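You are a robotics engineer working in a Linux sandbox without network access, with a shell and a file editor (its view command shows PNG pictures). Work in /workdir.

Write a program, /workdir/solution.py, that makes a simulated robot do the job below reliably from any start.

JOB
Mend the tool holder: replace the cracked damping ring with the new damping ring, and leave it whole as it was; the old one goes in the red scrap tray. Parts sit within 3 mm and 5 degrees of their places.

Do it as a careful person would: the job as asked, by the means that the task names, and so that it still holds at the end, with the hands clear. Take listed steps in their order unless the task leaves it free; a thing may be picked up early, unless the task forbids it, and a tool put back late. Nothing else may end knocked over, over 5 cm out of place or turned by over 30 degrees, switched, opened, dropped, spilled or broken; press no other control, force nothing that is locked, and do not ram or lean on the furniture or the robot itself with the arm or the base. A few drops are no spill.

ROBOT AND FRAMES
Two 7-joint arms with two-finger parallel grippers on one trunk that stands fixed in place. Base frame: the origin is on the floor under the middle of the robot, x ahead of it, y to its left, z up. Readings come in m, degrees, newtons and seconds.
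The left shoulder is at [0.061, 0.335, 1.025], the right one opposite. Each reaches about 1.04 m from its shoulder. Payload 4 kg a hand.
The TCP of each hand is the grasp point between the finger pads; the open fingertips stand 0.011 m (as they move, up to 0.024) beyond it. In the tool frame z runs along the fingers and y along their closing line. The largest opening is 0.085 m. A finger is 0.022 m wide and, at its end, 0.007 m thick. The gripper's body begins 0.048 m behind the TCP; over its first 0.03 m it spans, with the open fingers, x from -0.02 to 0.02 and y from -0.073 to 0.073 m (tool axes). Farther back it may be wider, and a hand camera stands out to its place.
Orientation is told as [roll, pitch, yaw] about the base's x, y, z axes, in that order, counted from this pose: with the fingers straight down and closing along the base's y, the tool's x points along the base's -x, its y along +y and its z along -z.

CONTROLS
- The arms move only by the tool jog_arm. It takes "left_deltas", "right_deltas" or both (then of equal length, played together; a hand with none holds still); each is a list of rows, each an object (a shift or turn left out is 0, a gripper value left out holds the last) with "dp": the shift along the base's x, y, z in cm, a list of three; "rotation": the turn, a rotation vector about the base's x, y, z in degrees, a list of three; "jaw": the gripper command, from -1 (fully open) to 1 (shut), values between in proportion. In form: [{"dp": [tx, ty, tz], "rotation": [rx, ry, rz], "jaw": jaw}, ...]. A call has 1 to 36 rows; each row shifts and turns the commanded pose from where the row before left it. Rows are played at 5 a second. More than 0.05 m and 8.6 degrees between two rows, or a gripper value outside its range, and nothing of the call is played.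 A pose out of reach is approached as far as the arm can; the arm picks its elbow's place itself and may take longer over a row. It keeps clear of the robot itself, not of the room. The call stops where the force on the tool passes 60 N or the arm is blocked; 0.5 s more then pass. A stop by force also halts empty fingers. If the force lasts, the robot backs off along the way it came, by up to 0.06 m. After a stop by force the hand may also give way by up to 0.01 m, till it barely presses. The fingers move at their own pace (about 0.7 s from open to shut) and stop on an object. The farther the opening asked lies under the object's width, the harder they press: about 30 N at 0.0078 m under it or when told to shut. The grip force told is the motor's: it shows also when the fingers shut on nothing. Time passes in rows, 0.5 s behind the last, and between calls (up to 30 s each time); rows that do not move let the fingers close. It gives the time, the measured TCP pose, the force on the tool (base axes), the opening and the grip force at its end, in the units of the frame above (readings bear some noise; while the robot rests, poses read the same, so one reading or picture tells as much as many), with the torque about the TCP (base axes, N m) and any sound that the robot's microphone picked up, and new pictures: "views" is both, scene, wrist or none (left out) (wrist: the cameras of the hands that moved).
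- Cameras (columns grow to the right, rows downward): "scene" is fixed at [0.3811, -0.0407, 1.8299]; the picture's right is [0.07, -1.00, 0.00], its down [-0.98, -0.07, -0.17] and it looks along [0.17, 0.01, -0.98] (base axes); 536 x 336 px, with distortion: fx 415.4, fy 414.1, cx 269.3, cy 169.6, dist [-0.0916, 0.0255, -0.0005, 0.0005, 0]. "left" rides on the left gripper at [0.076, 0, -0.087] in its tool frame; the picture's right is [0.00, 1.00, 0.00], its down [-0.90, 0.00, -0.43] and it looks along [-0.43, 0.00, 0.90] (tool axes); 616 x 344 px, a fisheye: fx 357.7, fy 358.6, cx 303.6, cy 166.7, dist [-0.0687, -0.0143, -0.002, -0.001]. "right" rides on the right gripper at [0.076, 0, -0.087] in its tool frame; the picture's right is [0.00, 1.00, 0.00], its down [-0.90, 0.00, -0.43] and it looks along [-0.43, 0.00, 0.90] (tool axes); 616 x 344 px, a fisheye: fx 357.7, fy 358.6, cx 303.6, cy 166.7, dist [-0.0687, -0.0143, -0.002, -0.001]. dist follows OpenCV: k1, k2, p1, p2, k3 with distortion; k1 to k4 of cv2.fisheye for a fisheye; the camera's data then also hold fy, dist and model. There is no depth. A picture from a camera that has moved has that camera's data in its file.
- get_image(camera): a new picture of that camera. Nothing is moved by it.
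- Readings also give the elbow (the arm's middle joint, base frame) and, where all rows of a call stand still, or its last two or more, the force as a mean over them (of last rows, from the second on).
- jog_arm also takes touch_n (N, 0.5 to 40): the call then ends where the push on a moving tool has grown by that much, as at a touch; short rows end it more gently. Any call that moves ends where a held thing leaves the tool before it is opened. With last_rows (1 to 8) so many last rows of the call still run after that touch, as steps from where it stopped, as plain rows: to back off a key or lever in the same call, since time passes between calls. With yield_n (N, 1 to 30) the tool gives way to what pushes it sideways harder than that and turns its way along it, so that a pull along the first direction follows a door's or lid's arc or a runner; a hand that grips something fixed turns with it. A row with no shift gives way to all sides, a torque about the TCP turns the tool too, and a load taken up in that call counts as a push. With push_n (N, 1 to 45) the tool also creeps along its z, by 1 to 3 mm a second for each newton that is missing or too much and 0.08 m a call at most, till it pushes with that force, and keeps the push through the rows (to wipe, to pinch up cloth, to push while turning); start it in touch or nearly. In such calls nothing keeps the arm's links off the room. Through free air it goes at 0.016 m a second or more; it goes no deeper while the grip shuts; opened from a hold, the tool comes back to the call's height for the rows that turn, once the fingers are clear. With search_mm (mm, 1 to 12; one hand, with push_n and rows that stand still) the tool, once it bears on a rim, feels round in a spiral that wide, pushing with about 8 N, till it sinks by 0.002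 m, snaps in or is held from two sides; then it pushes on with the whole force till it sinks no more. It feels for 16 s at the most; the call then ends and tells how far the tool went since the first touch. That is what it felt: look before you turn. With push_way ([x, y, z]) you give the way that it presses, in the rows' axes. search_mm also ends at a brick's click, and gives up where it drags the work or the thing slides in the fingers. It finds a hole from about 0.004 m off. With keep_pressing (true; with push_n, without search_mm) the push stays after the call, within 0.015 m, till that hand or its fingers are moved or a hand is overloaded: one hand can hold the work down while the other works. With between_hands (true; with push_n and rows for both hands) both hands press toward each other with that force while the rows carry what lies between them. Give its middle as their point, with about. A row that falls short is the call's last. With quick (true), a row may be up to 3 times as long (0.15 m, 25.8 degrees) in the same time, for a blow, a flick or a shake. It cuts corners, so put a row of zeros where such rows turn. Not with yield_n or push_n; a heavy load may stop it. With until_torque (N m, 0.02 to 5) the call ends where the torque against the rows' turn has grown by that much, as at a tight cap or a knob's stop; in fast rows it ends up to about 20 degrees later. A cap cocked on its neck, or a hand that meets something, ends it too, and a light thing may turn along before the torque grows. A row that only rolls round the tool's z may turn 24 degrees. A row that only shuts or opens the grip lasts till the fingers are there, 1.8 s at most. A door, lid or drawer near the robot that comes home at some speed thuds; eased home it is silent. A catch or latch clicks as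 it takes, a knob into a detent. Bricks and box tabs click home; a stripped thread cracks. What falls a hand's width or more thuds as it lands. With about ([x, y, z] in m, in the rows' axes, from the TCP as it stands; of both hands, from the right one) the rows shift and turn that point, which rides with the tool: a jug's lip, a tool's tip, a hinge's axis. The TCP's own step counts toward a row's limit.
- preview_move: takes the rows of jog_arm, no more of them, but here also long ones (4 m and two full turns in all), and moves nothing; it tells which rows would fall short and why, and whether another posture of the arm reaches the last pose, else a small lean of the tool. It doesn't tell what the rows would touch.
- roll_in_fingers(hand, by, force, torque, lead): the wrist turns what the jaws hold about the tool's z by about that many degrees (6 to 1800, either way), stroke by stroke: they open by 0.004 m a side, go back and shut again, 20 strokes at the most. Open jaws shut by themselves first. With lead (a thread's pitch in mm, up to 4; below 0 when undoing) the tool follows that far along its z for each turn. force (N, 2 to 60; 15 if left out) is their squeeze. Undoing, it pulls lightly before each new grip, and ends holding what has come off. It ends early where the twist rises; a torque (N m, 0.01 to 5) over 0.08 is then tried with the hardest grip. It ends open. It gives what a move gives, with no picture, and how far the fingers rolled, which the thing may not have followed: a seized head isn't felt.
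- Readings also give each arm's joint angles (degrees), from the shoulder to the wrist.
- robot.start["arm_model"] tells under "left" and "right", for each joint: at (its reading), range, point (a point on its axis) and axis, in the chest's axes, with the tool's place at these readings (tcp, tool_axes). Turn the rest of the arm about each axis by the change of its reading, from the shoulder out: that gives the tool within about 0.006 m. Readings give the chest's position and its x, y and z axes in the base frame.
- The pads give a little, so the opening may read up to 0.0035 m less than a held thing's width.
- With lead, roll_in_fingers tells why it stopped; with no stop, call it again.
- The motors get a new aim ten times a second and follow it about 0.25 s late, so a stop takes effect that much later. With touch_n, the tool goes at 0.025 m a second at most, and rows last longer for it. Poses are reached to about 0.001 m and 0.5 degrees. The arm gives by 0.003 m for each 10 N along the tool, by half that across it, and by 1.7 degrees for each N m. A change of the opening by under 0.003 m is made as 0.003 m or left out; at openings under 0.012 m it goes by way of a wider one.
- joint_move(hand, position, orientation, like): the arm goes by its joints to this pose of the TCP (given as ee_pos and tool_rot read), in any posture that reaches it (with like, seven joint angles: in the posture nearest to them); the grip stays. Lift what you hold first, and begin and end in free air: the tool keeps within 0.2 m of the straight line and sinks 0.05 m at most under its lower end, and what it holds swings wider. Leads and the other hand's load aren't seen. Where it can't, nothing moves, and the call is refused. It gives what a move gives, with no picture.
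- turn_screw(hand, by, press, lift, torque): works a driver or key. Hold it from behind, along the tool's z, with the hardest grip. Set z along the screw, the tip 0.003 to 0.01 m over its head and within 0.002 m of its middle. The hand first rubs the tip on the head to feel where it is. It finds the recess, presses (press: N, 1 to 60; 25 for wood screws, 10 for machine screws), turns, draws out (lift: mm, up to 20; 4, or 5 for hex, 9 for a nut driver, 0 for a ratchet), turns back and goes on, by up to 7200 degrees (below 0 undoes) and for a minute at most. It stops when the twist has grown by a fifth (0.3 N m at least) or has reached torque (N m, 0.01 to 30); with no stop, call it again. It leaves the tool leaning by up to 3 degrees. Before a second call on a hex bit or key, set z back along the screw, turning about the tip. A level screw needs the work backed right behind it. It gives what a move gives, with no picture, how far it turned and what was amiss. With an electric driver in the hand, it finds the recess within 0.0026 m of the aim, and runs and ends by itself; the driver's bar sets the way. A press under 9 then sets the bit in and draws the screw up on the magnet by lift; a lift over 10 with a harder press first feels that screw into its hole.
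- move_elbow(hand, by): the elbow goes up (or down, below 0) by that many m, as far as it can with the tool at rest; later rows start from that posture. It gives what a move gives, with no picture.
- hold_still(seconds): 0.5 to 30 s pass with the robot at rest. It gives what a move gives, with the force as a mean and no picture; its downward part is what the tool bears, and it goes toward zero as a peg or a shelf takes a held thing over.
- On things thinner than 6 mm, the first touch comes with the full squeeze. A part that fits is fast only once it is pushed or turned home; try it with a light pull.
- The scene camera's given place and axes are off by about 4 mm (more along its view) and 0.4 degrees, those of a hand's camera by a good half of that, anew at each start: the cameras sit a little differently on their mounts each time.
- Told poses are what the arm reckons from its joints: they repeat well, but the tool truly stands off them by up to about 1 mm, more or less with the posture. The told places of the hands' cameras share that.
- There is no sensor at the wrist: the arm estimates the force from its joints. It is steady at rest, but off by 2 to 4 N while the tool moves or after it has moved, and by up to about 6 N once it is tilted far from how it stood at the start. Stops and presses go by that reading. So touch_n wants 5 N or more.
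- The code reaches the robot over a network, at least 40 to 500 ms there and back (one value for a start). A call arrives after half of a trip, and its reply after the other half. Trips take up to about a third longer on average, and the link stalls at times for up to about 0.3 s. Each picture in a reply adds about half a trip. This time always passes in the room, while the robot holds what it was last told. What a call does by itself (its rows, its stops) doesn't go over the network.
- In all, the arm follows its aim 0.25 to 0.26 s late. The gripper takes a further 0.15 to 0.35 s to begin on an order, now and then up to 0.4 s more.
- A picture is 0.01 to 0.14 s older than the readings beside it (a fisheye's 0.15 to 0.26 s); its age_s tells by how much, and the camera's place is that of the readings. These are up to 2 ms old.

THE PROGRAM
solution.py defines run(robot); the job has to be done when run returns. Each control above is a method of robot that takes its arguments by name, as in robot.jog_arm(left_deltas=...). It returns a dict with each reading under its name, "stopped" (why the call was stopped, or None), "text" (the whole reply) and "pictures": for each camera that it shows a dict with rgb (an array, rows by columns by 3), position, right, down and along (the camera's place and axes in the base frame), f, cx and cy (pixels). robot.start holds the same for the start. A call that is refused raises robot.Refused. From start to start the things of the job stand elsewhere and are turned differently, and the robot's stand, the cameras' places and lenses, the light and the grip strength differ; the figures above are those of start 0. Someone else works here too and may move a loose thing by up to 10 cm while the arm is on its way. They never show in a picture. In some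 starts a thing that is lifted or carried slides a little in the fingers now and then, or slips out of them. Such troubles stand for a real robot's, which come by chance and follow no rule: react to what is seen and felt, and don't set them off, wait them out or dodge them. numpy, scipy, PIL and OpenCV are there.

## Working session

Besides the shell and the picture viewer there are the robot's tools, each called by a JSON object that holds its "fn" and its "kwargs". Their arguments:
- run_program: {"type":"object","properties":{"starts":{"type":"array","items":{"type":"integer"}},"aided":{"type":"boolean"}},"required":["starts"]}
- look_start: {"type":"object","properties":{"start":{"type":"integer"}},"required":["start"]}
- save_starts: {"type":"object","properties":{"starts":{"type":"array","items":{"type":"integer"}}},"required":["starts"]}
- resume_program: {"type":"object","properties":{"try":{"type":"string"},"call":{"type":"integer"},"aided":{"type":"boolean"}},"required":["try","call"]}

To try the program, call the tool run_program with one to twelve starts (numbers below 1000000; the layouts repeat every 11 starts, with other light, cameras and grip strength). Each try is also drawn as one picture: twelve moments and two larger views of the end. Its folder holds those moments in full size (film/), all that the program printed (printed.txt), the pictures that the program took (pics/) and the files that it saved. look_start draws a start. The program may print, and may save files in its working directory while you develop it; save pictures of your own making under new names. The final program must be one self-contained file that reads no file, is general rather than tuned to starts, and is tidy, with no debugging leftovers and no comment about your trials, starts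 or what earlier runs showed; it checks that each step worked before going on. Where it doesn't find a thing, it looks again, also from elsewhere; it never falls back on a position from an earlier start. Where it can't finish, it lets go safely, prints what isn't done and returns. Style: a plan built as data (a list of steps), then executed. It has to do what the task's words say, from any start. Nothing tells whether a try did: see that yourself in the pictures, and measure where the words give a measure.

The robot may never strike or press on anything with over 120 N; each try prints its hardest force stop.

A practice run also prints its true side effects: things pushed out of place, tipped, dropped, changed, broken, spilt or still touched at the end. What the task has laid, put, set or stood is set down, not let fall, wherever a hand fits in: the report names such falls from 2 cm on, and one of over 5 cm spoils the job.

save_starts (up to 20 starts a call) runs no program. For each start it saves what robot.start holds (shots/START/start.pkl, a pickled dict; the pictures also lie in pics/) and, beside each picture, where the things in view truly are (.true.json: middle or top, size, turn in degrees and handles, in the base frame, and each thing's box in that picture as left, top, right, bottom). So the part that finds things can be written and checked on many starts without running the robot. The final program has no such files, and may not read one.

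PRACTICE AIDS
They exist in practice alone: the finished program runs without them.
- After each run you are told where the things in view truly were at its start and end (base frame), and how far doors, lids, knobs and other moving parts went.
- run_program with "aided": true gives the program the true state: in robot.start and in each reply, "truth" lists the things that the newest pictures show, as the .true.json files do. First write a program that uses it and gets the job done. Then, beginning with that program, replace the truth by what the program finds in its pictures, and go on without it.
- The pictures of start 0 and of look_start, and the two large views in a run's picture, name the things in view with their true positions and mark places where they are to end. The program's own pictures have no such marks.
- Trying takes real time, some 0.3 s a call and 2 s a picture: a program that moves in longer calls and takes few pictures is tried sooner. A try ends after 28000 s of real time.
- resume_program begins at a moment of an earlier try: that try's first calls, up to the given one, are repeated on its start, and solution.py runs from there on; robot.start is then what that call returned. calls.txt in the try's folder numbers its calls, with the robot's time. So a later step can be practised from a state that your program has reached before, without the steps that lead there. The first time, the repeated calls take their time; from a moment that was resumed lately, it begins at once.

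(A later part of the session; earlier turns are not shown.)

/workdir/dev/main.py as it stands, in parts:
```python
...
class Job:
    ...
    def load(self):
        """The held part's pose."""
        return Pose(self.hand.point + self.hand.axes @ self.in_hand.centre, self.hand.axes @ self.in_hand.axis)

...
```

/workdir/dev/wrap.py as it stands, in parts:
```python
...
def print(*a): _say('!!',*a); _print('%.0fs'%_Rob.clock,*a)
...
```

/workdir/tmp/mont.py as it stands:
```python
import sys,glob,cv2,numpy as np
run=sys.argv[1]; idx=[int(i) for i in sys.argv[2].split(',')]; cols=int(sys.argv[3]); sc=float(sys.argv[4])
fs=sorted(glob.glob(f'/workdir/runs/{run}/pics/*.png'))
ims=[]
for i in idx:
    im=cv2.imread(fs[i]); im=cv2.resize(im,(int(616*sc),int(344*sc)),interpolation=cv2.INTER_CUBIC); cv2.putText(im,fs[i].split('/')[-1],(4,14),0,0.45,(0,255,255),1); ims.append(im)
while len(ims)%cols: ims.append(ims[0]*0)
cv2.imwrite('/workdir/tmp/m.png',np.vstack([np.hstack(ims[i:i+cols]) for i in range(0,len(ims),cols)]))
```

View /workdir/runs/058_start81304/film.png

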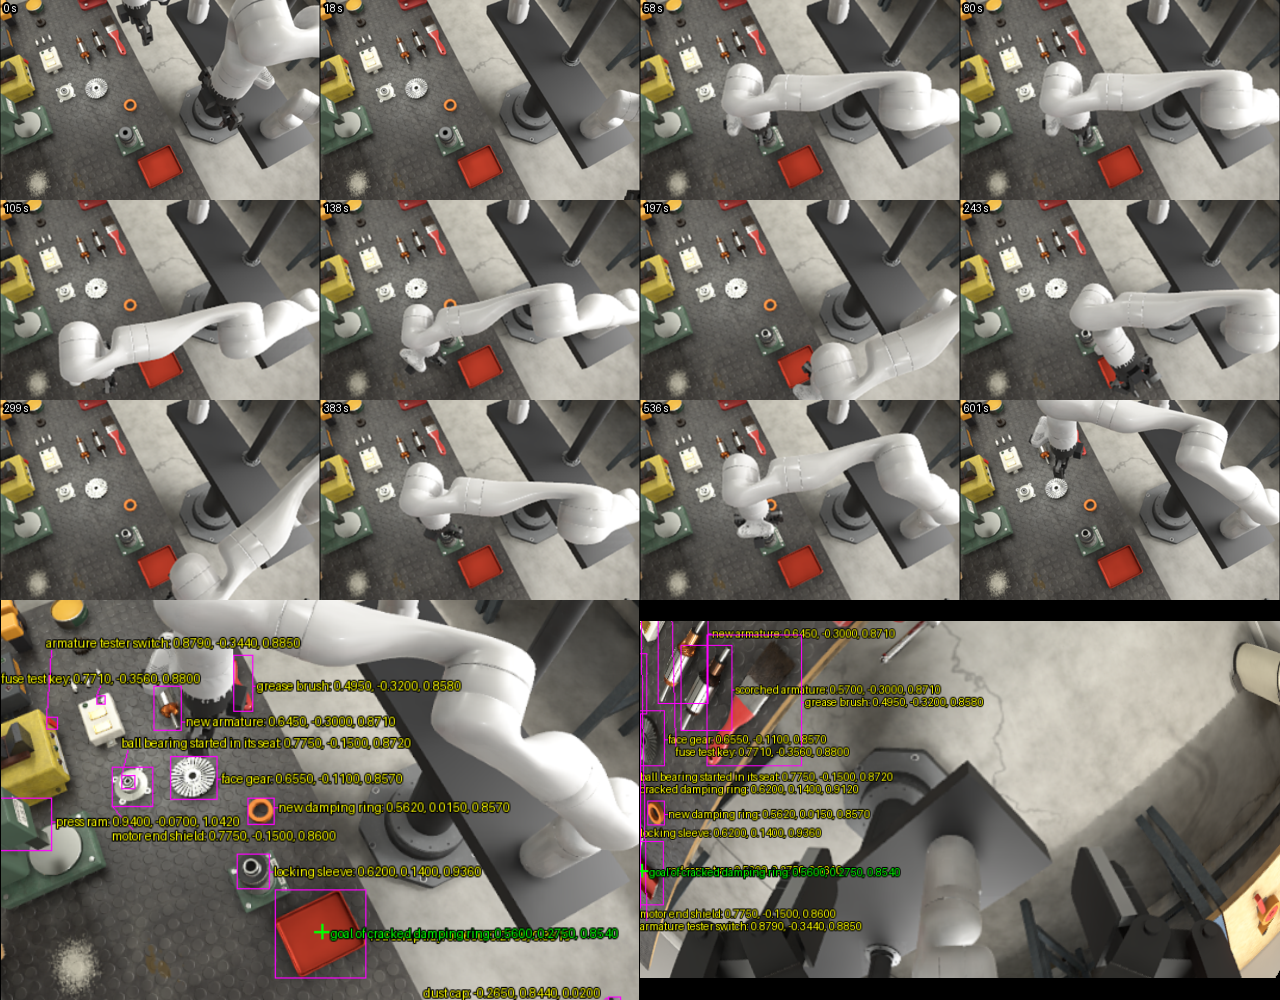

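```bash
cd /workdir && ls runs/058_start81304 runs/058_start81304/pics | head -120 && cut -c1-260 runs/058_start81304/calls.txt | sed -n 25,110p; ls dev
```

```text
runs/058_start81304:
calls.txt
film
film.png
pics
printed.txt
solution.py

runs/058_start81304/pics:
000_left.json
000_left.png
000_right.json
000_right.png
000_scene.json
000_scene.png
005_scene.json
005_scene.png
006_scene.json
006_scene.png
010_left.json
010_left.png
014_left.json
014_left.png
018_left.json
018_left.png
022_left.json
022_left.png
037_left.json
037_left.png
048_left.json
048_left.png
051_left.json
051_left.png
064_left.json
064_left.png
068_left.json
068_left.png
072_left.json
072_left.png
078_left.json
078_left.png
087_left.json
087_left.png
091_left.json
091_left.png
104_left.json
104_left.png
108_left.json
108_left.png
112_left.json
112_left.png
118_left.json
118_left.png
127_left.json
127_left.png
132_left.json
132_left.png
146_left.json
146_left.png
151_scene.json
151_scene.png
154_left.json
154_left.png
158_left.json
158_left.png
161_left.json
161_left.png
165_left.json
165_left.png
169_left.json
169_left.png
172_left.json
172_left.png
176_left.json
176_left.png
180_left.json
180_left.png
183_left.json
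183_left.png
186_left.json
186_left.png
190_left.json
190_left.png
194_left.json
194_left.png
197_left.json
197_left.png
200_left.json
200_left.png
204_left.json
204_left.png
207_left.json
207_left.png
211_left.json
211_left.png
214_left.json
214_left.png
218_left.json
218_left.png
221_left.json
221_left.png
225_left.json
225_left.png
228_left.json
228_left.png
231_left.json
231_left.png
235_left.json
235_left.png
238_left.json
238_left.png
241_left.json
241_left.png
245_left.json
245_left.png
248_left.json
248_left.png
251_left.json
251_left.png
254_left.json
25 64.3 s jog_arm
26 64.7 s preview_move
27 66.0 s jog_arm
28 67.2 s jog_arm
29 69.4 s jog_arm
30 70.6 s jog_arm
31 72.6 s jog_arm
32 74.8 s jog_arm
33 76.4 s jog_arm
34 78.0 s jog_arm
35 79.9 s jog_arm
36 81.1 s jog_arm
37 82.3 s preview_move
38 84.4 s jog_arm
39 85.6 s jog_arm
40 86.8 s preview_move
41 88.0 s jog_arm
42 89.9 s jog_arm
43 91.5 s jog_arm
44 93.1 s jog_arm
45 95.1 s jog_arm
46 96.7 s jog_arm
47 97.2 s preview_move
48 98.5 s jog_arm
49 99.8 s jog_arm
50 105.3 s preview_move
51 107.5 s jog_arm
52 108.7 s jog_arm
53 109.4 s preview_move
54 112.8 s jog_arm
55 114.1 s jog_arm
56 123.8 s jog_arm
57 124.1 s preview_move
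58 127.7 s jog_arm
59 129.5 s jog_arm
60 130.8 s jog_arm
61 132.8 s jog_arm
62 135.9 s jog_arm
63 138.0 s jog_arm
64 139.6 s jog_arm
65 141.2 s jog_arm
66 143.8 s jog_arm
67 145.1 s jog_arm
68 146.6 s preview_move
69 150.4 s jog_arm
70 151.7 s jog_arm
71 153.8 s jog_arm
72 154.1 s preview_move
73 155.3 s jog_arm
74 157.6 s jog_arm
75 159.3 s jog_arm
76 160.8 s jog_arm
77 163.2 s jog_arm
78 165.0 s jog_arm
79 165.4 s preview_move
80 170.3 s jog_arm
81 171.5 s jog_arm
82 177.3 s preview_move
83 181.7 s jog_arm
84 182.9 s jog_arm
85 183.6 s preview_move
86 187.0 s jog_arm
87 188.2 s jog_arm
88 197.1 s jog_arm
89 197.5 s preview_move
90 202.7 s jog_arm
91 204.5 s jog_arm
92 205.8 s jog_arm
93 207.9 s jog_arm
94 210.9 s jog_arm
95 213.1 s jog_arm
96 214.7 s jog_arm
97 216.3 s jog_arm
98 219.0 s jog_arm
99 220.2 s jog_arm
100 222.4 s jog_arm
101 222.7 s preview_move
102 230.6 s jog_arm
103 231.8 s jog_arm
104 233.2 s preview_move
105 233.5 s preview_move
106 233.8 s preview_move
107 234.1 s preview_move
108 236.0 s jog_arm
109 241.4 s jog_arm
110 243.2 s jog_arm
aided1.py
aided2.py
aided3.py
base.py
base2.py
calcap.py
calmat.py
cam.py
data.py
ed.py
emap.py
ends.py
ev.sh
evalrec.py
extremes.py
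f1.py
f2.py
f3.py
f4.py
f5.py
f6.py
f7.py
fmt.sh
geo.py
herr.py
lg.sh
main.py
main_c4.py
main_ctx5.py
main_fallback032.py
main_v044.py
main_v050.py
main_v052.py
main_v055.py
main_v057.py
margins.py
mk.sh
mont.py
res.sh
show.py
st2.py
sum.sh
t1.py
t2.py
t3.py
tclutter.py
tcol.py
tcol2.py
tg.py
tgrasp.py
theld.py
tlean.py
tsurvey.py
tsurvey2.py
ttall.py
viewres.py
vis.py
widths.py
widths2.py
wrap.py
x1.py
x2.py
x3.py
zerr.py
```

```bash
cd /workdir && cat dev/mont.py dev/mk.sh dev/lg.sh; cat > tmp/mm.py <<'E'
import sys, json, glob, cv2, numpy as np
d=sys.argv[1]; lo,hi=int(sys.argv[2]),int(sys.argv[3])
fs=[f for f in sorted(glob.glob(d+'/pics/*.png')) if lo<=int(f.split('/')[-1][:3])<=hi]
ims=[]
for f in fs:
    j=json.load(open(f[:-4]+'.json'))
    print(f.split('/')[-1], np.round(j['position'],3), np.round(j['along'],2))
    im=cv2.resize(cv2.imread(f),(462,258)); cv2.putText(im,f.split('/')[-1],(3,14),0,0.5,(0,255,255),1); ims.append(im)
while len(ims)%4: ims.append(ims[0]*0)
cv2.imwrite('tmp/m.png',np.vstack([np.hstack(ims[i:i+4]) for i in range(0,len(ims),4)]))
E
python3 tmp/mm.py runs/058_start81304 37 154
```

```text
import cv2,glob,numpy as np,sys
def mont(fs,out='tmp/m.png',cols=3,sc=1.0,crop=None):
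    ims=[]
    for f in fs:
        im=cv2.imread(f) if isinstance(f,str) else f
        if crop: im=im[crop[1]:crop[3],crop[0]:crop[2]]
        im=cv2.resize(im,None,fx=sc,fy=sc,interpolation=cv2.INTER_CUBIC)
        if isinstance(f,str): cv2.putText(im,f.split('/')[1][:3]+' '+f.split('/')[-1][:-4],(3,14),0,0.5,(0,255,255),1)
        ims.append(im)
    H=max(i.shape[0] for i in ims);W=max(i.shape[1] for i in ims)
    ims=[cv2.copyMakeBorder(i,0,H-i.shape[0],0,W-i.shape[1],0) for i in ims]
    while len(ims)%cols: ims.append(ims[0]*0)
    cv2.imwrite(out,np.vstack([np.hstack(ims[i:i+cols]) for i in range(0,len(ims),cols)]))
if __name__=='__main__':
    fs=sorted(glob.glob(sys.argv[1]))
    print([f.split('/')[-1] for f in fs])
    mont(fs,cols=int(sys.argv[2]),sc=float(sys.argv[3]),crop=eval(sys.argv[4]) if len(sys.argv)>4 else None)
cd /workdir; cat dev/main.py dev/wrap.py $1 > solution.py; python3 -m pyflakes dev/main.py 2>/dev/null; python3 -c "import ast;ast.parse(open('solution.py').read())"
# usage: lg.sh run from to  (call numbers)
awk -v a=$2 -v b=$3 '{n=$1+0; if($3=="jog"||$3=="joi"||$3=="hol")c=n} c>=a&&c<=b' /workdir/runs/$1/log.txt | sed 's/  */ /g;s/\[ /[/g;s/\. / /g;s/\.\]/]/g;s/-0 /0 /g;s/ jog//;s/the force on the tool changed by as much/TOUCH/;'"s/{'views': 'wrist'}/V/;s/'touch_n': /t/" | cut -c1-150
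037_left.png [0.693 0.118 1.096] [-0.41  0.14 -0.9 ]
048_left.png [0.694 0.119 1.101] [-0.41  0.13 -0.9 ]
051_left.png [0.771 0.215 1.101] [-0.41  0.14 -0.9 ]
064_left.png [0.772 0.214 1.095] [-0.41  0.14 -0.9 ]
068_left.png [0.766 0.201 1.096] [-0.4  -0.16 -0.9 ]
072_left.png [0.724 0.103 1.096] [-0.16  0.4  -0.9 ]
078_left.png [0.755 0.204 1.02 ] [-0.31 -0.16 -0.94]
087_left.png [0.755 0.203 1.11 ] [-0.31 -0.15 -0.94]
091_left.png [0.559 0.505 1.015] [-0.15 -0.96 -0.25]
104_left.png [0.611 0.352 1.094] [-0.41  0.14 -0.9 ]
108_left.png [0.505 0.431 1.096] [ 0.16 -0.4  -0.9 ]
112_left.png [0.603 0.39  1.096] [-0.4  -0.16 -0.9 ]
118_left.png [0.535 0.378 1.041] [-0.02 -0.33 -0.94]
127_left.png [0.534 0.378 1.128] [-0.02 -0.33 -0.94]
132_left.png [0.558 0.508 1.022] [-0.14 -0.96 -0.26]
146_left.png [0.61  0.356 1.095] [-0.41  0.13 -0.9 ]
151_scene.png [0.603 0.368 1.753] [-0.16 -0.33 -0.93]
154_left.png [0.633 0.035 1.094] [-0.04  0.43 -0.9 ]
```

View /workdir/tmp/m.png

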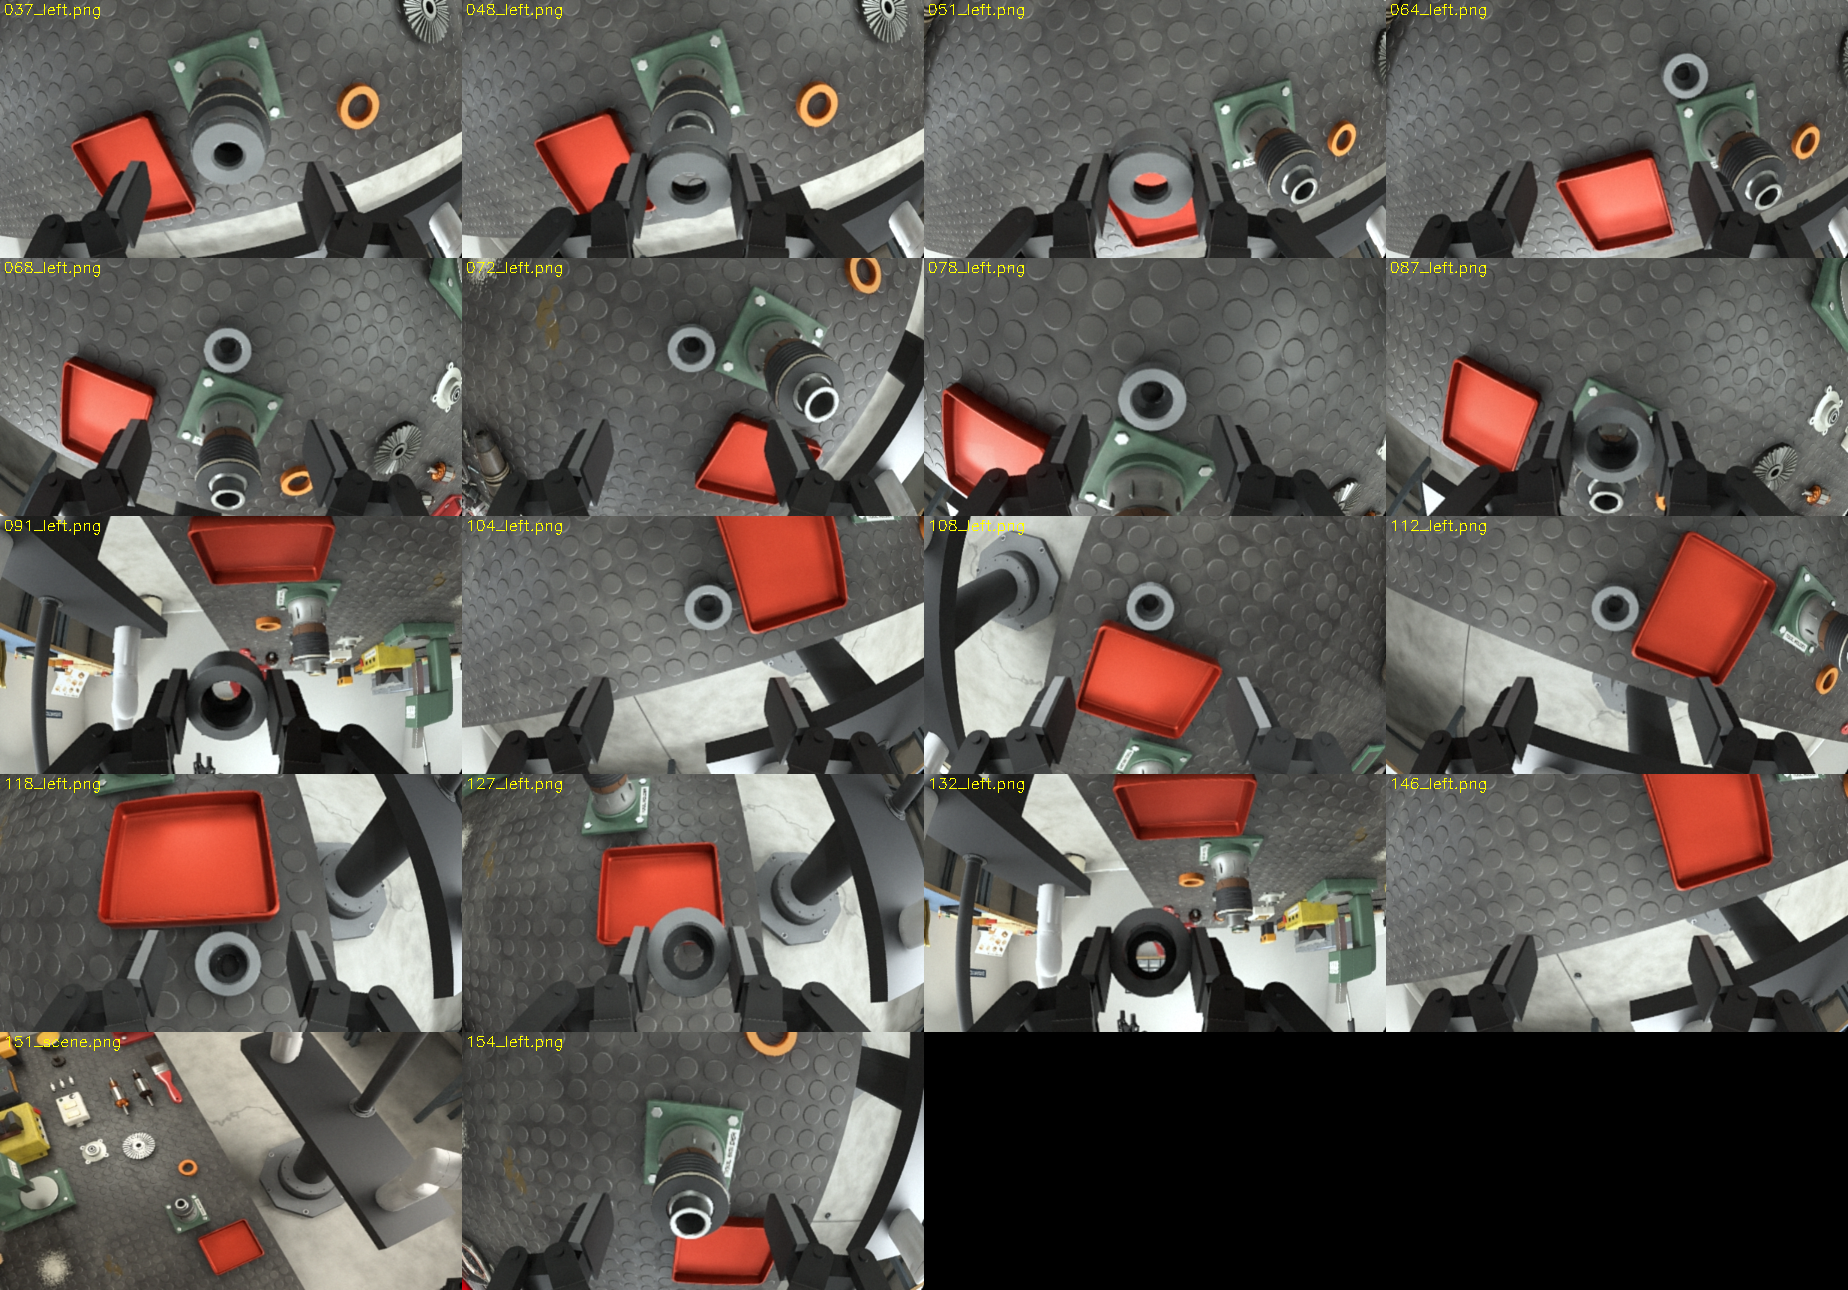

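```bash
cd /workdir && sed -n 100,130p runs/058_start81304/calls.txt; cat dev/wrap.py; for f in dev/f[1-7].py; do echo "== $f"; cat $f; done; cat dev/sum.sh dev/res.sh dev/ev.sh
```

```text
100 222.4 s jog_arm
101 222.7 s preview_move
102 230.6 s jog_arm
103 231.8 s jog_arm
104 233.2 s preview_move
105 233.5 s preview_move
106 233.8 s preview_move
107 234.1 s preview_move
108 236.0 s jog_arm
109 241.4 s jog_arm
110 243.2 s jog_arm
111 244.9 s jog_arm
112 246.5 s jog_arm
113 248.1 s jog_arm
114 248.6 s preview_move
115 252.2 s jog_arm
116 253.4 s jog_arm
117 258.4 s preview_move
118 260.3 s jog_arm
119 263.1 s joint_move
120 263.4 s get_image
121 264.2 s preview_move
122 269.2 s jog_arm
123 270.4 s jog_arm
124 275.4 s preview_move
125 278.2 s jog_arm
126 279.4 s jog_arm
127 280.1 s preview_move
128 283.5 s jog_arm
129 284.7 s jog_arm
130 292.7 s preview_move

# ======== development only
import pickle, time, traceback
_N={'dust cap':CAP,'locking sleeve':SLEEVE,'cracked damping ring':OLD_RING,'new damping ring':NEW_RING}
_OUT=[];_LOG=[];_T={};_J=[None]
np.set_printoptions(precision=1,suppress=True,linewidth=250)
def _say(*a): _OUT.append(' '.join(map(str,a)))
_print=print
def print(*a): _say('!!',*a); _print('%.0fs'%_Rob.clock,*a)
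class _Rob:
    clock=0;n=0
    def __init__(s,r): s.r=r; s.start=r.start; s.Refused=r.Refused; s.note(r.start)
    def note(s,r):
        _Rob.clock=r.get('clock',_Rob.clock)
        for t in r.get('truth',[]):
            k=_N.get(t['name'],t['name'])
            if k in _N.values() or k=='red scrap tray':
                o=_T.get(k); j=_J[0]
                if o and (np.linalg.norm(np.array(o['centre'])-t['centre'])>0.0015 or abs(o['tilt']-t['tilt'])>2): _say('        T',t['name'],t['centre'],'yaw',t['yaw'],'tilt',t['tilt'])
                _T[k]=t
    def __getattr__(s,name):
        def f(**kw):
            r=_fault(s.r,name,kw); _Rob.n+=name!='preview_move'
            if name=='preview_move':
                if 'every row' not in r['text']: _say('    PREVIEW',r['text'][:110].replace('\n',' '))
                return r
            h=kw.get('hand') or ('left' if 'left_deltas' in kw else 'right' if 'right_deltas' in kw else None)
            if h and name!='preview_move':
                o={k:v for k,v in kw.items() if k in('touch_n','push_n','search_mm','views')}
                _say('%3d %5.1f'%(_Rob.n,r['clock']),name[:3],np.array(r[h+'_ee_pos'])*1000,np.round(r[h+'_tool_rot']),'F',np.round(r[h+'_ft_force']),'w %.1f gf %.1f'%(r[h+'_gripper_width']*1000,r[h+'_gripper_force']),o or '',(r['stopped'] or '').split(': ',1)[-1][:40],r.get('heard') or '','SHORT' if 'out of reach' in r['text'] else '')
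            s.note(r)
            if r.get('pictures'): _LOG.append(dict(n=_Rob.n,side=h,r={k:v for k,v in r.items() if k!='text'},tag='',T={getattr(k,'name',k):v for k,v in _T.items()}))
            return r
        return f
def _err(part,pose):
    t=_T.get(part)
    if pose is None: return None
    return str(pose.centre*1000)+' tilt %.0f dir %.0f'%(tilt(pose.axis),bearing(pose.axis))+(' ERR %s ttilt %s'%((pose.centre-t['centre'])*1000,t['tilt']) if t else '')
def _state(j): return dict(bench=j.bench,spindle=j.spindle,tray=tuple(j.tray),cam=j.hand.camera_error,poses={p.name:tuple(v) for p,v in j.poses.items()},in_hand=j.in_hand and tuple(j.in_hand),work_yaw=j.work_yaw)
def _patch(cls,name,before=None,after=None):
    f=getattr(cls,name)
    def g(s,*a,**k):
        if before: before(s,*a,**k)
        r=f(s,*a,**k)
        if after: after(s,r,*a,**k)
        return r
    setattr(cls,name,g)
_SC=[]
_patch(Matcher,'refine',after=lambda s,r,*a,**k:_SC.append(round(float(r[0]),2)))
def _b(j,part,pic,**k): _SC.clear(); _LOG[-1].update(tag='rec',part=part.name,around=j.hand.point,state=_state(j))
_patch(Job,'recognise',_b,lambda j,r,part,*a,**k:_say('    REC',part.name,_SC,_err(part,r)))
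def _g(j,r,part,around,reach,*a):
    if reach>0.05: _LOG[-1].update(tag='rec',part=part.name,around=around,state=_state(j))
    else: _LOG[-1].update(tag='inspect',part=part.name,around=around,state=_state(j))
_patch(Job,'guesses',after=_g)
_patch(Matcher,'search',after=lambda m,r,*a,**k:_say('    SEARCH',m.part.name,len(m.pictures),' '.join('%.2f@%.0f,%.0f,%.0f/%.0f'%(s,*p.centre*1000,tilt(p.axis)) for s,p in r[:4])))
_patch(Job,'inspect',after=lambda j,r,part,*a:_say('    INSPECT',part.name,_err(part,r)))
def _e(j,r):
    h=j.hand; _LOG[-1].update(tag='held',part=j.held.name,state=_state(j))
    _say('    HELD',j.held.name,_SC,j.in_hand.centre*1000,'lean %.0f'%j.upright_lean(),_err(j.held,Pose(h.point+h.axes@j.in_hand.centre,h.axes@j.in_hand.axis)))
_patch(Job,'examine_load',lambda j:_SC.clear(),_e)
_patch(Job,'locate_tray',after=lambda j,r:_say('    TRAY',j.tray.centre*1000,j.tray.sides*1000,_T.get('red scrap tray',{}).get('centre')))
_patch(Job,'survey',lambda j:_J.__setitem__(0,j),lambda j,r:_say('    SURVEY',j.bench,j.spindle*1000,j.hand.side,[p.name for p in j.poses]))
_patch(Job,'measure_spindle',lambda j:_SC.clear(),lambda j,r:_say('    MEASURE',_SC,'%.4f'%j.bench,j.spindle*1000,j.hand.camera_error*1000))
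_patch(Job,'changes',after=lambda j,r,*a:_say('    CHANGES',np.array(r)*1000))
for _n in ('park','scrap','fit','press_home','take','push_along_spindle','draw_from_rim'): _patch(Job,_n,lambda j,p,*a,_n=_n:_say('==',_n,p.name))
_P={};_MAXF=0;_F=dict(n=0,jaw=0)
def _fault(r,name,kw):
    j=_J[0]; key=next((k for k in kw if k.endswith('_deltas')),None)
    if name=='jog_arm':
        rows=kw[key]
        for row in rows: _F['jaw']=row.get('jaw',_F['jaw'])
        if j and j.held and len(rows)>=4 and 'dp' in rows[0] and len(kw)==1 and _F['n']<_MAXF and _F['rng'].random()<_P.get(j.held.name,0):
            _F['n']+=1; k=int(_F['rng'].integers(0,len(rows)-2)); _say('!! FAULT',j.held.name,k,len(rows))
            rows=[dict(x) for x in rows[:k+4]]; rows[k]['jaw']=1-2*(2*j.held.radius+0.007)/0.085
            r.jog_arm(**{key:rows}); out=r.jog_arm(**{key:[{'jaw':_F['jaw']}]}); _Rob.n+=1
            out['stopped']='the held thing left the tool'; return out
    return getattr(r,name)(**kw)
_run=run
def run(robot):
    _F['rng']=np.random.default_rng(int(robot.start['pictures']['scene']['rgb'][::9,::9].sum()))
    try: _run(_Rob(robot))
    finally:
        open('log.txt','w').write('\n'.join(_OUT)+'\n'); pickle.dump(_LOG,open('log2.pkl','wb'))
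== dev/f1.py
_P={'dust cap':0.5,'locking sleeve':0.5,'new ring':0.3,'cracked ring':0.3};_MAXF=3
== dev/f2.py
# practice only: topple parts on purpose, and stand some on their heads
_S=dict(top=set(),inv=set(),blind=False)
_TOP={'dust cap':0.5,'locking sleeve':1.0,'new ring':0.0,'cracked ring':0.0};_INV=0.5
_sd=Job.set_down
def _set_down(j,goal):
    n=j.held.name
    if n not in _S['top']:
        _S['top'].add(n)
        if _F['rng'].random()<_TOP[n]:
            _say('!! FAULT topple',n)
            opts=[(_F['rng'].random()*300,Reach(np.array([*goal.point[:2],j.bench+0.085]),j.work_yaw+t,62)) for t in range(-180,180,20)]
            j.travel(j.choose(opts,0.07,j.held)); j.hand.set_opening(0.075); j.check_stop('left the tool')
    _sd(j,goal); _S['blind']=False
Job.set_down=_set_down
_cg=Job.choose_grasp
def _choose_grasp(j,part,pose,opening):
    _S['flip']=False
    if abs(pose.axis[2])<0.3 and part.name not in _S['inv']:
        _S['inv'].add(part.name)
        if _F['rng'].random()<_INV: _say('!! FAULT invert',part.name); _S['flip']=True; pose=Pose(pose.centre,-pose.axis)
    return _cg(j,part,pose,opening)
Job.choose_grasp=_choose_grasp
_tk=Job.take
def _take(j,part):
    _tk(j,part)
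    if _S['flip']: j.in_hand=Pose(j.in_hand.centre,-j.in_hand.axis); _S['blind']=True
Job.take=_take
_el=Job.examine_load
Job.examine_load=lambda j: j.hand.look() if _S['blind'] else _el(j)
_lg=Job.let_go
def _let_go(j):
    part=j.held; _lg(j)
    if _S['blind']: j.doubtful.add(part); _S['blind']=False
Job.let_go=_let_go
== dev/f3.py
_P={'dust cap':0.35,'locking sleeve':0.35,'new ring':0.35,'cracked ring':0.45};_MAXF=4
== dev/f4.py
SHIFTS=0
_left={OLD_RING:2,NEW_RING:2}
def _drop(j,*a):
    p=j.held
    if not _left.get(p): return
    _left[p]-=1; g=_F['rng']; an=g.uniform(0,6.28); off=g.uniform(0.002,0.008)*np.array([np.cos(an),np.sin(an),0])
    j.travel(j.holding_at(j.on_spindle(NOSE+p.half+g.uniform(0.007,0.015))+off,j.work_yaw,0))
    _say('!! FAULT',p.name,off*1000)
    j.hand.set_opening(0.058); j.check_stop('left the tool')
_patch(Job,'put_in_tray',_drop); _patch(Job,'put_on_spindle',_drop)
== dev/f5.py
_left={OLD_RING:3,NEW_RING:2}
def _drop(j,*a):
    p=j.held
    if not _left.get(p): return
    _left[p]-=1; g=_F['rng']
    c,s=np.cos(j.tray.angle),np.sin(j.tray.angle); R=np.array([[c,-s],[s,c]])
    while True:
        k=g.integers(2); sg=g.choice([-1,1]); loc=g.uniform(-1,1,2)*TRAY_SIDES/2*0.8; d=g.uniform(-0.016,0.016)
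        loc[k]=sg*(TRAY_SIDES[k]/2+d); xy=j.tray.centre+R@loc
        if apart(xy,j.spindle)<0.135 and (j.spindle-xy)@unit(j.spindle)<0.11: break
    goal=j.choose([(abs(t)*0.1,j.holding_at(np.array([*xy,j.bench+TRAY_RIM+p.half+0.008]),j.work_yaw+t,0)) for t in range(-90,91,15)],0.058,p)
    j.travel(goal)
    _say('!! FAULT',p.name,xy*1000,'%.0f'%(d*1000))
    j.hand.set_opening(0.058); j.check_stop('left the tool')
_patch(Job,'put_in_tray',_drop); _patch(Job,'put_on_spindle',_drop)
== dev/f6.py
# practice only: lose each part once just as it is about to be put in its final place
_done=set()
_mv=Hand.move_vertically
def _move_vertically(h,height,pace,**o):
    j=_J[0]
    if j.held and pace==0.003 and j.held not in _done:
        _done.add(j.held); _say('!! FAULT drop down the spindle',j.held.name)
        _mv(h,h.point[2]-0.006,0.003); h.set_opening(2*j.held.radius+0.006); h.play([{}]*5); h.set_opening(j.held.grip); return 'the held thing left the tool'
    return _mv(h,height,pace,**o)
Hand.move_vertically=_move_vertically
_sd=Job.set_down
def _set_down(j,goal):
    if j.held is OLD_RING and OLD_RING not in _done:
        _done.add(OLD_RING); g=_F['rng']; c,s=np.cos(j.tray.angle),np.sin(j.tray.angle)
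        off=np.array([[c,-s],[s,c]])@(g.choice([-1,1],2)*(TRAY_SIDES/2-0.031)*g.uniform(0.7,1,2))
        j.travel(Reach(np.array([*(j.tray.centre+off),j.bench+0.10]),j.work_yaw,0)); _say('!! FAULT drop in tray',off*1000)
        j.hand.set_opening(0.056); j.check_stop('left the tool')
    _sd(j,goal)
Job.set_down=_set_down
== dev/f7.py
# practice only: drop both rings into the tray near a corner
_left={OLD_RING:2}
def _drop(j,*a):
    p=j.held
    if not _left.get(p): return
    g=_F['rng']; c,s=np.cos(j.tray.angle),np.sin(j.tray.angle)
    for _ in range(20):
        off=np.array([[c,-s],[s,c]])@(g.choice([-1,1],2)*(TRAY_SIDES/2-0.029)*g.uniform(0.6,1,2))
        if p is OLD_RING or apart(j.tray.centre+off,j.poses[OLD_RING].centre)>0.038: break
    _left[p]-=1
    j.travel(j.choose([(abs(t)*0.1,j.holding_at(np.array([*(j.tray.centre+off),j.bench+0.07]),j.work_yaw+t,0)) for t in range(-90,91,15)],0.058,p)); _say('!! FAULT drop in tray',off*1000)
    j.hand.set_opening(0.056); j.check_stop('left the tool')
_patch(Job,'put_in_tray',_drop); _patch(Job,'put_on_spindle',_drop)
# brief log of a run: only non-motion lines
for r in "$@"; do for f in /workdir/runs/$r*/log.txt; do echo "#### $f"; grep -E '^(==|!!|    (REC|HELD|CHANGES|MEASURE|SURVEY))|left the|SHORT|thud' $f | sed 's/  */ /g;s/\[ /[/g' | cut -c1-150; done; done
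# one line per run
for r in "$@"; do for f in /workdir/runs/$r*/; do echo "$f $(grep -c FAULT $f/log.txt) faults; $(tail -1 $f/printed.txt | cut -c1-90)"; done; done
# events only: ev.sh run part-word
grep -E "FAULT|SEARCH|INSPECT|REC|CHANGES|HELD|!!|== |T $2" /workdir/runs/$1/log.txt | sh /workdir/dev/fmt.sh | awk '{ if ($1=="T") {last=$0} else { if (last) print last; last=""; print } }'
```

```bash
cd /workdir && sh dev/mk.sh && cat dev/fmt.sh && ls shots | head -50
```

```text
sed 's/  */ /g;s/\[ /[/g;s/\. / /g;s/\.\]/]/g;s/-0 /0 /g;s/ jog//;s/the force on the tool changed by as much/TOUCH/;'"s/{'views': 'wrist'}/V/;s/'touch_n': /t/" | cut -c1-150
0
1
10
2
2000
2001
2002
2003
2004
2005
2006
2007
2008
2009
2010
2011
2012
2013
2014
2015
2016
2017
2018
2019
2020
2021
2022
2023
2024
2025
2026
2027
2028
2029
2030
2031
2032
2033
2034
2035
2036
2037
2038
2039
2040
2041
2042
2043
2044
2045
```

{"fn": "run_program", "kwargs": {"starts": [81304], "aided": true}}

```text
start 81304: the program ran to its end; ended at 402 s after 225 calls; force stops 0; side effects: none; picture: runs/059_start81304/film.png
truly, at the start (base frame, m): new damping ring middle [0.562, 0.015, 0.857], turned 50.0 degrees; locking sleeve middle [0.62, 0.14, 0.936], turned -90.0 degrees; dust cap middle [0.62, 0.14, 0.964], turned -90.0 degrees; cracked damping ring middle [0.62, 0.14, 0.912], turned -90.0 degrees; scrap tray top [0.56, 0.275, 0.854], turned -90.0 degrees; face gear middle [0.655, -0.11, 0.857], turned -90.0 degrees; scorched armature middle [0.57, -0.3, 0.871], turned -90.0 degrees; grease brush middle [0.495, -0.32, 0.858], turned -90.0 degrees; red scrap tray middle [0.56, 0.275, 0.861], turned -90.0 degrees; new armature middle [0.645, -0.3, 0.871], turned -90.0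 degrees; ball bearing started in its seat middle [0.775, -0.15, 0.872], slid to 0.0 (shut 0.0, open 0.006); motor end shield middle [0.775, -0.15, 0.86], turned -90.0 degrees
truly, at the end (base frame, m): new damping ring middle [0.62, 0.14, 0.912], turned 53.0 degrees; locking sleeve middle [0.62, 0.14, 0.936], turned -90.0 degrees; dust cap middle [0.62, 0.14, 0.964], turned -94.0 degrees; cracked damping ring middle [0.56, 0.275, 0.861], turned -92.0 degrees; scrap tray top [0.56, 0.275, 0.854], turned -90.0 degrees; red scrap tray middle [0.56, 0.275, 0.861], turned -90.0 degrees
truly, parts that move: ball bearing started in its seat slides from 0 (shut) to 6 (open) mm: 0 at the start, 0 to 0 on the way, 0 at the end; press ram slides from 0 (shut) to 32 (open) mm: 0 at the start, 0 to 0 on the way, 0 at the end; fuse test key slides from 0 (shut) to 2 (open) mm: -0 at the start, -0 to -0 on the way, -0 at the end
400s The holder is mended and the cracked ring is in the scrap tray.
```

```bash
cd /workdir && cat > solution.py <<'E'
def run(robot):
    s=robot.start
    for k in ('clock','left_ee_pos','left_tool_rot','left_gripper_width','left_gripper_force','left_joint angles','stopped'):
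        print(k, s.get(k))
    print(s['text'][:600])
E
```

```text
(no output)
```

{"fn": "resume_program", "kwargs": {"try": "058_start81304", "call": 108}}

```text
start 81304: the program ran to its end; ended at 236 s after 0 calls; force stops 0; side effects: holder cap is still touched; picture: runs/060_start81304/film.png
truly, at the start (base frame, m): new damping ring middle [0.562, 0.015, 0.857], turned 50.0 degrees; locking sleeve middle [0.62, 0.14, 0.936], turned -90.0 degrees; dust cap middle [0.62, 0.14, 0.964], turned -90.0 degrees; cracked damping ring middle [0.62, 0.14, 0.912], turned -90.0 degrees; scrap tray top [0.56, 0.275, 0.854], turned -90.0 degrees; face gear middle [0.655, -0.11, 0.857], turned -90.0 degrees; scorched armature middle [0.57, -0.3, 0.871], turned -90.0 degrees; grease brush middle [0.495, -0.32, 0.858], turned -90.0 degrees; red scrap tray middle [0.56, 0.275, 0.861], turned -90.0 degrees; new armature middle [0.645, -0.3, 0.871], turned -90.0 degrees; ball bearing started in its seat middle [0.775, -0.15, 0.872], slid to 0.0 (shut 0.0, open 0.006); motor end shield middle [0.775, -0.15, 0.86], turned -90.0 degrees
truly, at the end (base frame, m): new damping ring middle [0.562, 0.015, 0.857], turned 50.0 degrees; locking sleeve middle [0.62, 0.14, 0.936], turned -90.0 degrees; dust cap middle [0.418, 0.362, 1.014], turned -2.0 degrees; cracked damping ring middle [0.62, 0.14, 0.912], turned -90.0 degrees; scrap tray top [0.56, 0.275, 0.854], turned -90.0 degrees; red scrap tray middle [0.56, 0.275, 0.861], turned -90.0 degrees
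truly, parts that move: ball bearing started in its seat slides from 0 (shut) to 6 (open) mm: 0 at the start, 0 to 0 on the way, 0 at the end; press ram slides from 0 (shut) to 32 (open) mm: 0 at the start, 0 to 0 on the way, 0 at the end
clock 236.0
left_ee_pos [0.4207, 0.378, 1.0227]
left_tool_rot [-0.4, -50.1, -98.5]
left_gripper_width 0.0383
left_gripper_force 10.1
left_joint angles [-52.9, 34.6, -27.9, 89.1, -24.2, 90.9, -49.7]
stopped None
clock: 236.0
left_ee_pos: [0.4207, 0.378, 1.0227]
left_tool_rot: [-0.4, -50.1, -98.5]
left_ft_force: [0.1, 1.9, 0.8]
left_torque: [0.14, -0.22, -0.01]
left_gripper_width: 0.0383
left_gripper_force: 10.1
left_joint angles: [-52.9, 34.6, -27.9, 89.1, -24.2, 90.9, -49.7]
left_elbow: [0.198, 0.522, 1.3731]
right_ee_pos: [0.3001, -0.5501, 1.2198]
right_tool_rot: [0.0, -0.2, 138.3]
right_ft_force: [-0.1, -1.9, -1.6]
right_torque: [0.15, 0.07, 0.16]
right_gripper_width: 0.0851
right_gripper_force: 0.0
right_joint angles: [-38.2, 3.1, 4.9, 71.3, -0.2, 105.8, 1.4]
right_elbow: [0.0751, -0.3488, 1.445]
```

{"fn": "resume_program", "kwargs": {"try": "058_start81304", "call": 109}}

```text
start 81304: the program ran to its end; ended at 242 s after 0 calls; force stops 0; side effects: holder cap is still touched; picture: runs/061_start81304/film.png
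truly, at the start (base frame, m): new damping ring middle [0.562, 0.015, 0.857], turned 50.0 degrees; locking sleeve middle [0.62, 0.14, 0.936], turned -90.0 degrees; dust cap middle [0.62, 0.14, 0.964], turned -90.0 degrees; cracked damping ring middle [0.62, 0.14, 0.912], turned -90.0 degrees; scrap tray top [0.56, 0.275, 0.854], turned -90.0 degrees; face gear middle [0.655, -0.11, 0.857], turned -90.0 degrees; scorched armature middle [0.57, -0.3, 0.871], turned -90.0 degrees; grease brush middle [0.495, -0.32, 0.858], turned -90.0 degrees; red scrap tray middle [0.56, 0.275, 0.861], turned -90.0 degrees; new armature middle [0.645, -0.3, 0.871], turned -90.0 degrees; ball bearing started in its seat middle [0.775, -0.15, 0.872], slid to 0.0 (shut 0.0, open 0.006); motor end shield middle [0.775, -0.15, 0.86], turned -90.0 degrees
truly, at the end (base frame, m): new damping ring middle [0.562, 0.015, 0.857], turned 50.0 degrees; locking sleeve middle [0.62, 0.14, 0.936], turned -90.0 degrees; dust cap middle [0.418, 0.372, 1.007], turned -177.0 degrees; cracked damping ring middle [0.62, 0.14, 0.912], turned -90.0 degrees; scrap tray top [0.56, 0.275, 0.854], turned -90.0 degrees; red scrap tray middle [0.56, 0.275, 0.861], turned -90.0 degrees
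truly, parts that move: ball bearing started in its seat slides from 0 (shut) to 6 (open) mm: 0 at the start, 0 to 0 on the way, 0 at the end
clock 241.4
left_ee_pos [0.4206, 0.358, 1.0182]
left_tool_rot [0.2, -38.6, 101.4]
left_gripper_width 0.0383
left_gripper_force 10.1
left_joint angles [-8.3, 28.8, -44.7, 96.4, 43.5, 96.5, 32.1]
stopped None
clock: 241.4
left_ee_pos: [0.4206, 0.358, 1.0182]
left_tool_rot: [0.2, -38.6, 101.4]
left_ft_force: [-0.6, 1.1, 1.1]
left_torque: [-0.07, 0.04, -0.03]
left_gripper_width: 0.0383
left_gripper_force: 10.1
left_joint angles: [-8.3, 28.8, -44.7, 96.4, 43.5, 96.5, 32.1]
left_elbow: [0.256, 0.366, 1.3961]
right_ee_pos: [0.3002, -0.5501, 1.2198]
right_tool_rot: [0.0, -0.2, 138.3]
right_ft_force: [-0.1, -2.4, -0.7]
right_torque: [0.32, 0.06, 0.11]
right_gripper_width: 0.0851
right_gripper_force: 0.0
right_joint angles: [-38.2, 3.1, 4.9, 71.3, -0.2, 105.8, 1.4]
right_elbow: [0.0751, -0.3488, 1.445]
lef
```

```bash
cd /workdir && cp dev/main_v057.py solution.py
```

```text
(no output)
```

```bash
cd /workdir && cmp solution.py dev/main_v057.py; cat runs/058_start81304/pics/006_scene.json | head -c 900; echo; cat dev/tsurvey2.py; cat dev/ed.py; ls -d runs/*/pics/006_scene.png | wc -l; ls -d runs/*/pics/005_scene.png | wc -l
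```

```text
{"position": [0.6027, 0.3676, 1.7526], "right": [-0.8996, 0.4368, 0.0], "down": [0.4068, 0.8378, -0.364], "along": [-0.159, -0.3274, -0.9314], "f": 415.4, "cx": 269.3, "cy": 169.6, "fy": 414.1, "dist": [-0.0916, 0.0255, -0.0005, 0.0005, 0], "model": "radial", "age_s": 0.055}
import sys,pickle,glob,json,os; sys.path.insert(0,'/workdir/dev')
from main import *; from mont import mont
np.set_printoptions(precision=1,suppress=True,linewidth=200)
class R: pass
ims=[];E=[]
for d in sorted(glob.glob('/workdir/shots/*')):
    s=os.path.basename(d)
    r=R(); r.start=pickle.load(open(f'{d}/start.pkl','rb')); j=Job(r); p=Picture(r.start['pictures']['scene'])
    T={t['name']:t for t in json.load(open(glob.glob(f'{d}/pics/*scene.true.json')[0]))['things']}
    ok=j.read_bench(p)
    if not ok:
        print(s,'fail',j.bench,[(q.sides*1000) for q in p.patches(RED,0.868)[:1]],[(q.sides*1000) for q in p.patches(GREEN,0.858,0.02)[:3]])
        im=r.start['pictures']['scene']['rgb'][:,:,::-1].copy(); cv2.putText(im,s,(5,25),0,1,(0,255,255),2); ims.append(im); continue
    j.note_new_ring(p)
    e=[j.bench-0.85,apart(j.spindle,T['dust cap']['centre']),apart(j.tray.centre,T['red scrap tray']['centre']) if 'red scrap tray' in T else 0,apart(j.poses[NEW_RING].centre,T['new damping ring']['centre']) if NEW_RING in j.poses else np.nan]
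    E.append(e)
    if not (abs(e[0])<0.035 and e[1]<0.025 and e[2]<0.02 and e[3]<0.025): print(s,np.array(e)*1000)
print(len(E),np.nanpercentile(np.array(E)*1000,[0,50,100],axis=0))
mont(ims,cols=5,sc=0.48)
def ed(pairs,f='/workdir/dev/main.py'):
    s=open(f).read()
    for a,b in pairs:
        assert s.count(a)==1,(s.count(a),a)
        s=s.replace(a,b)
    open(f,'w').write(s)
def between(a,b,new,f='/workdir/dev/main.py'):
    s=open(f).read(); assert s.count(a)==1,(s.count(a),a); i=s.index(a); j=s.index(b,i)
    open(f,'w').write(s[:i]+new+s[j:])
191
199
```

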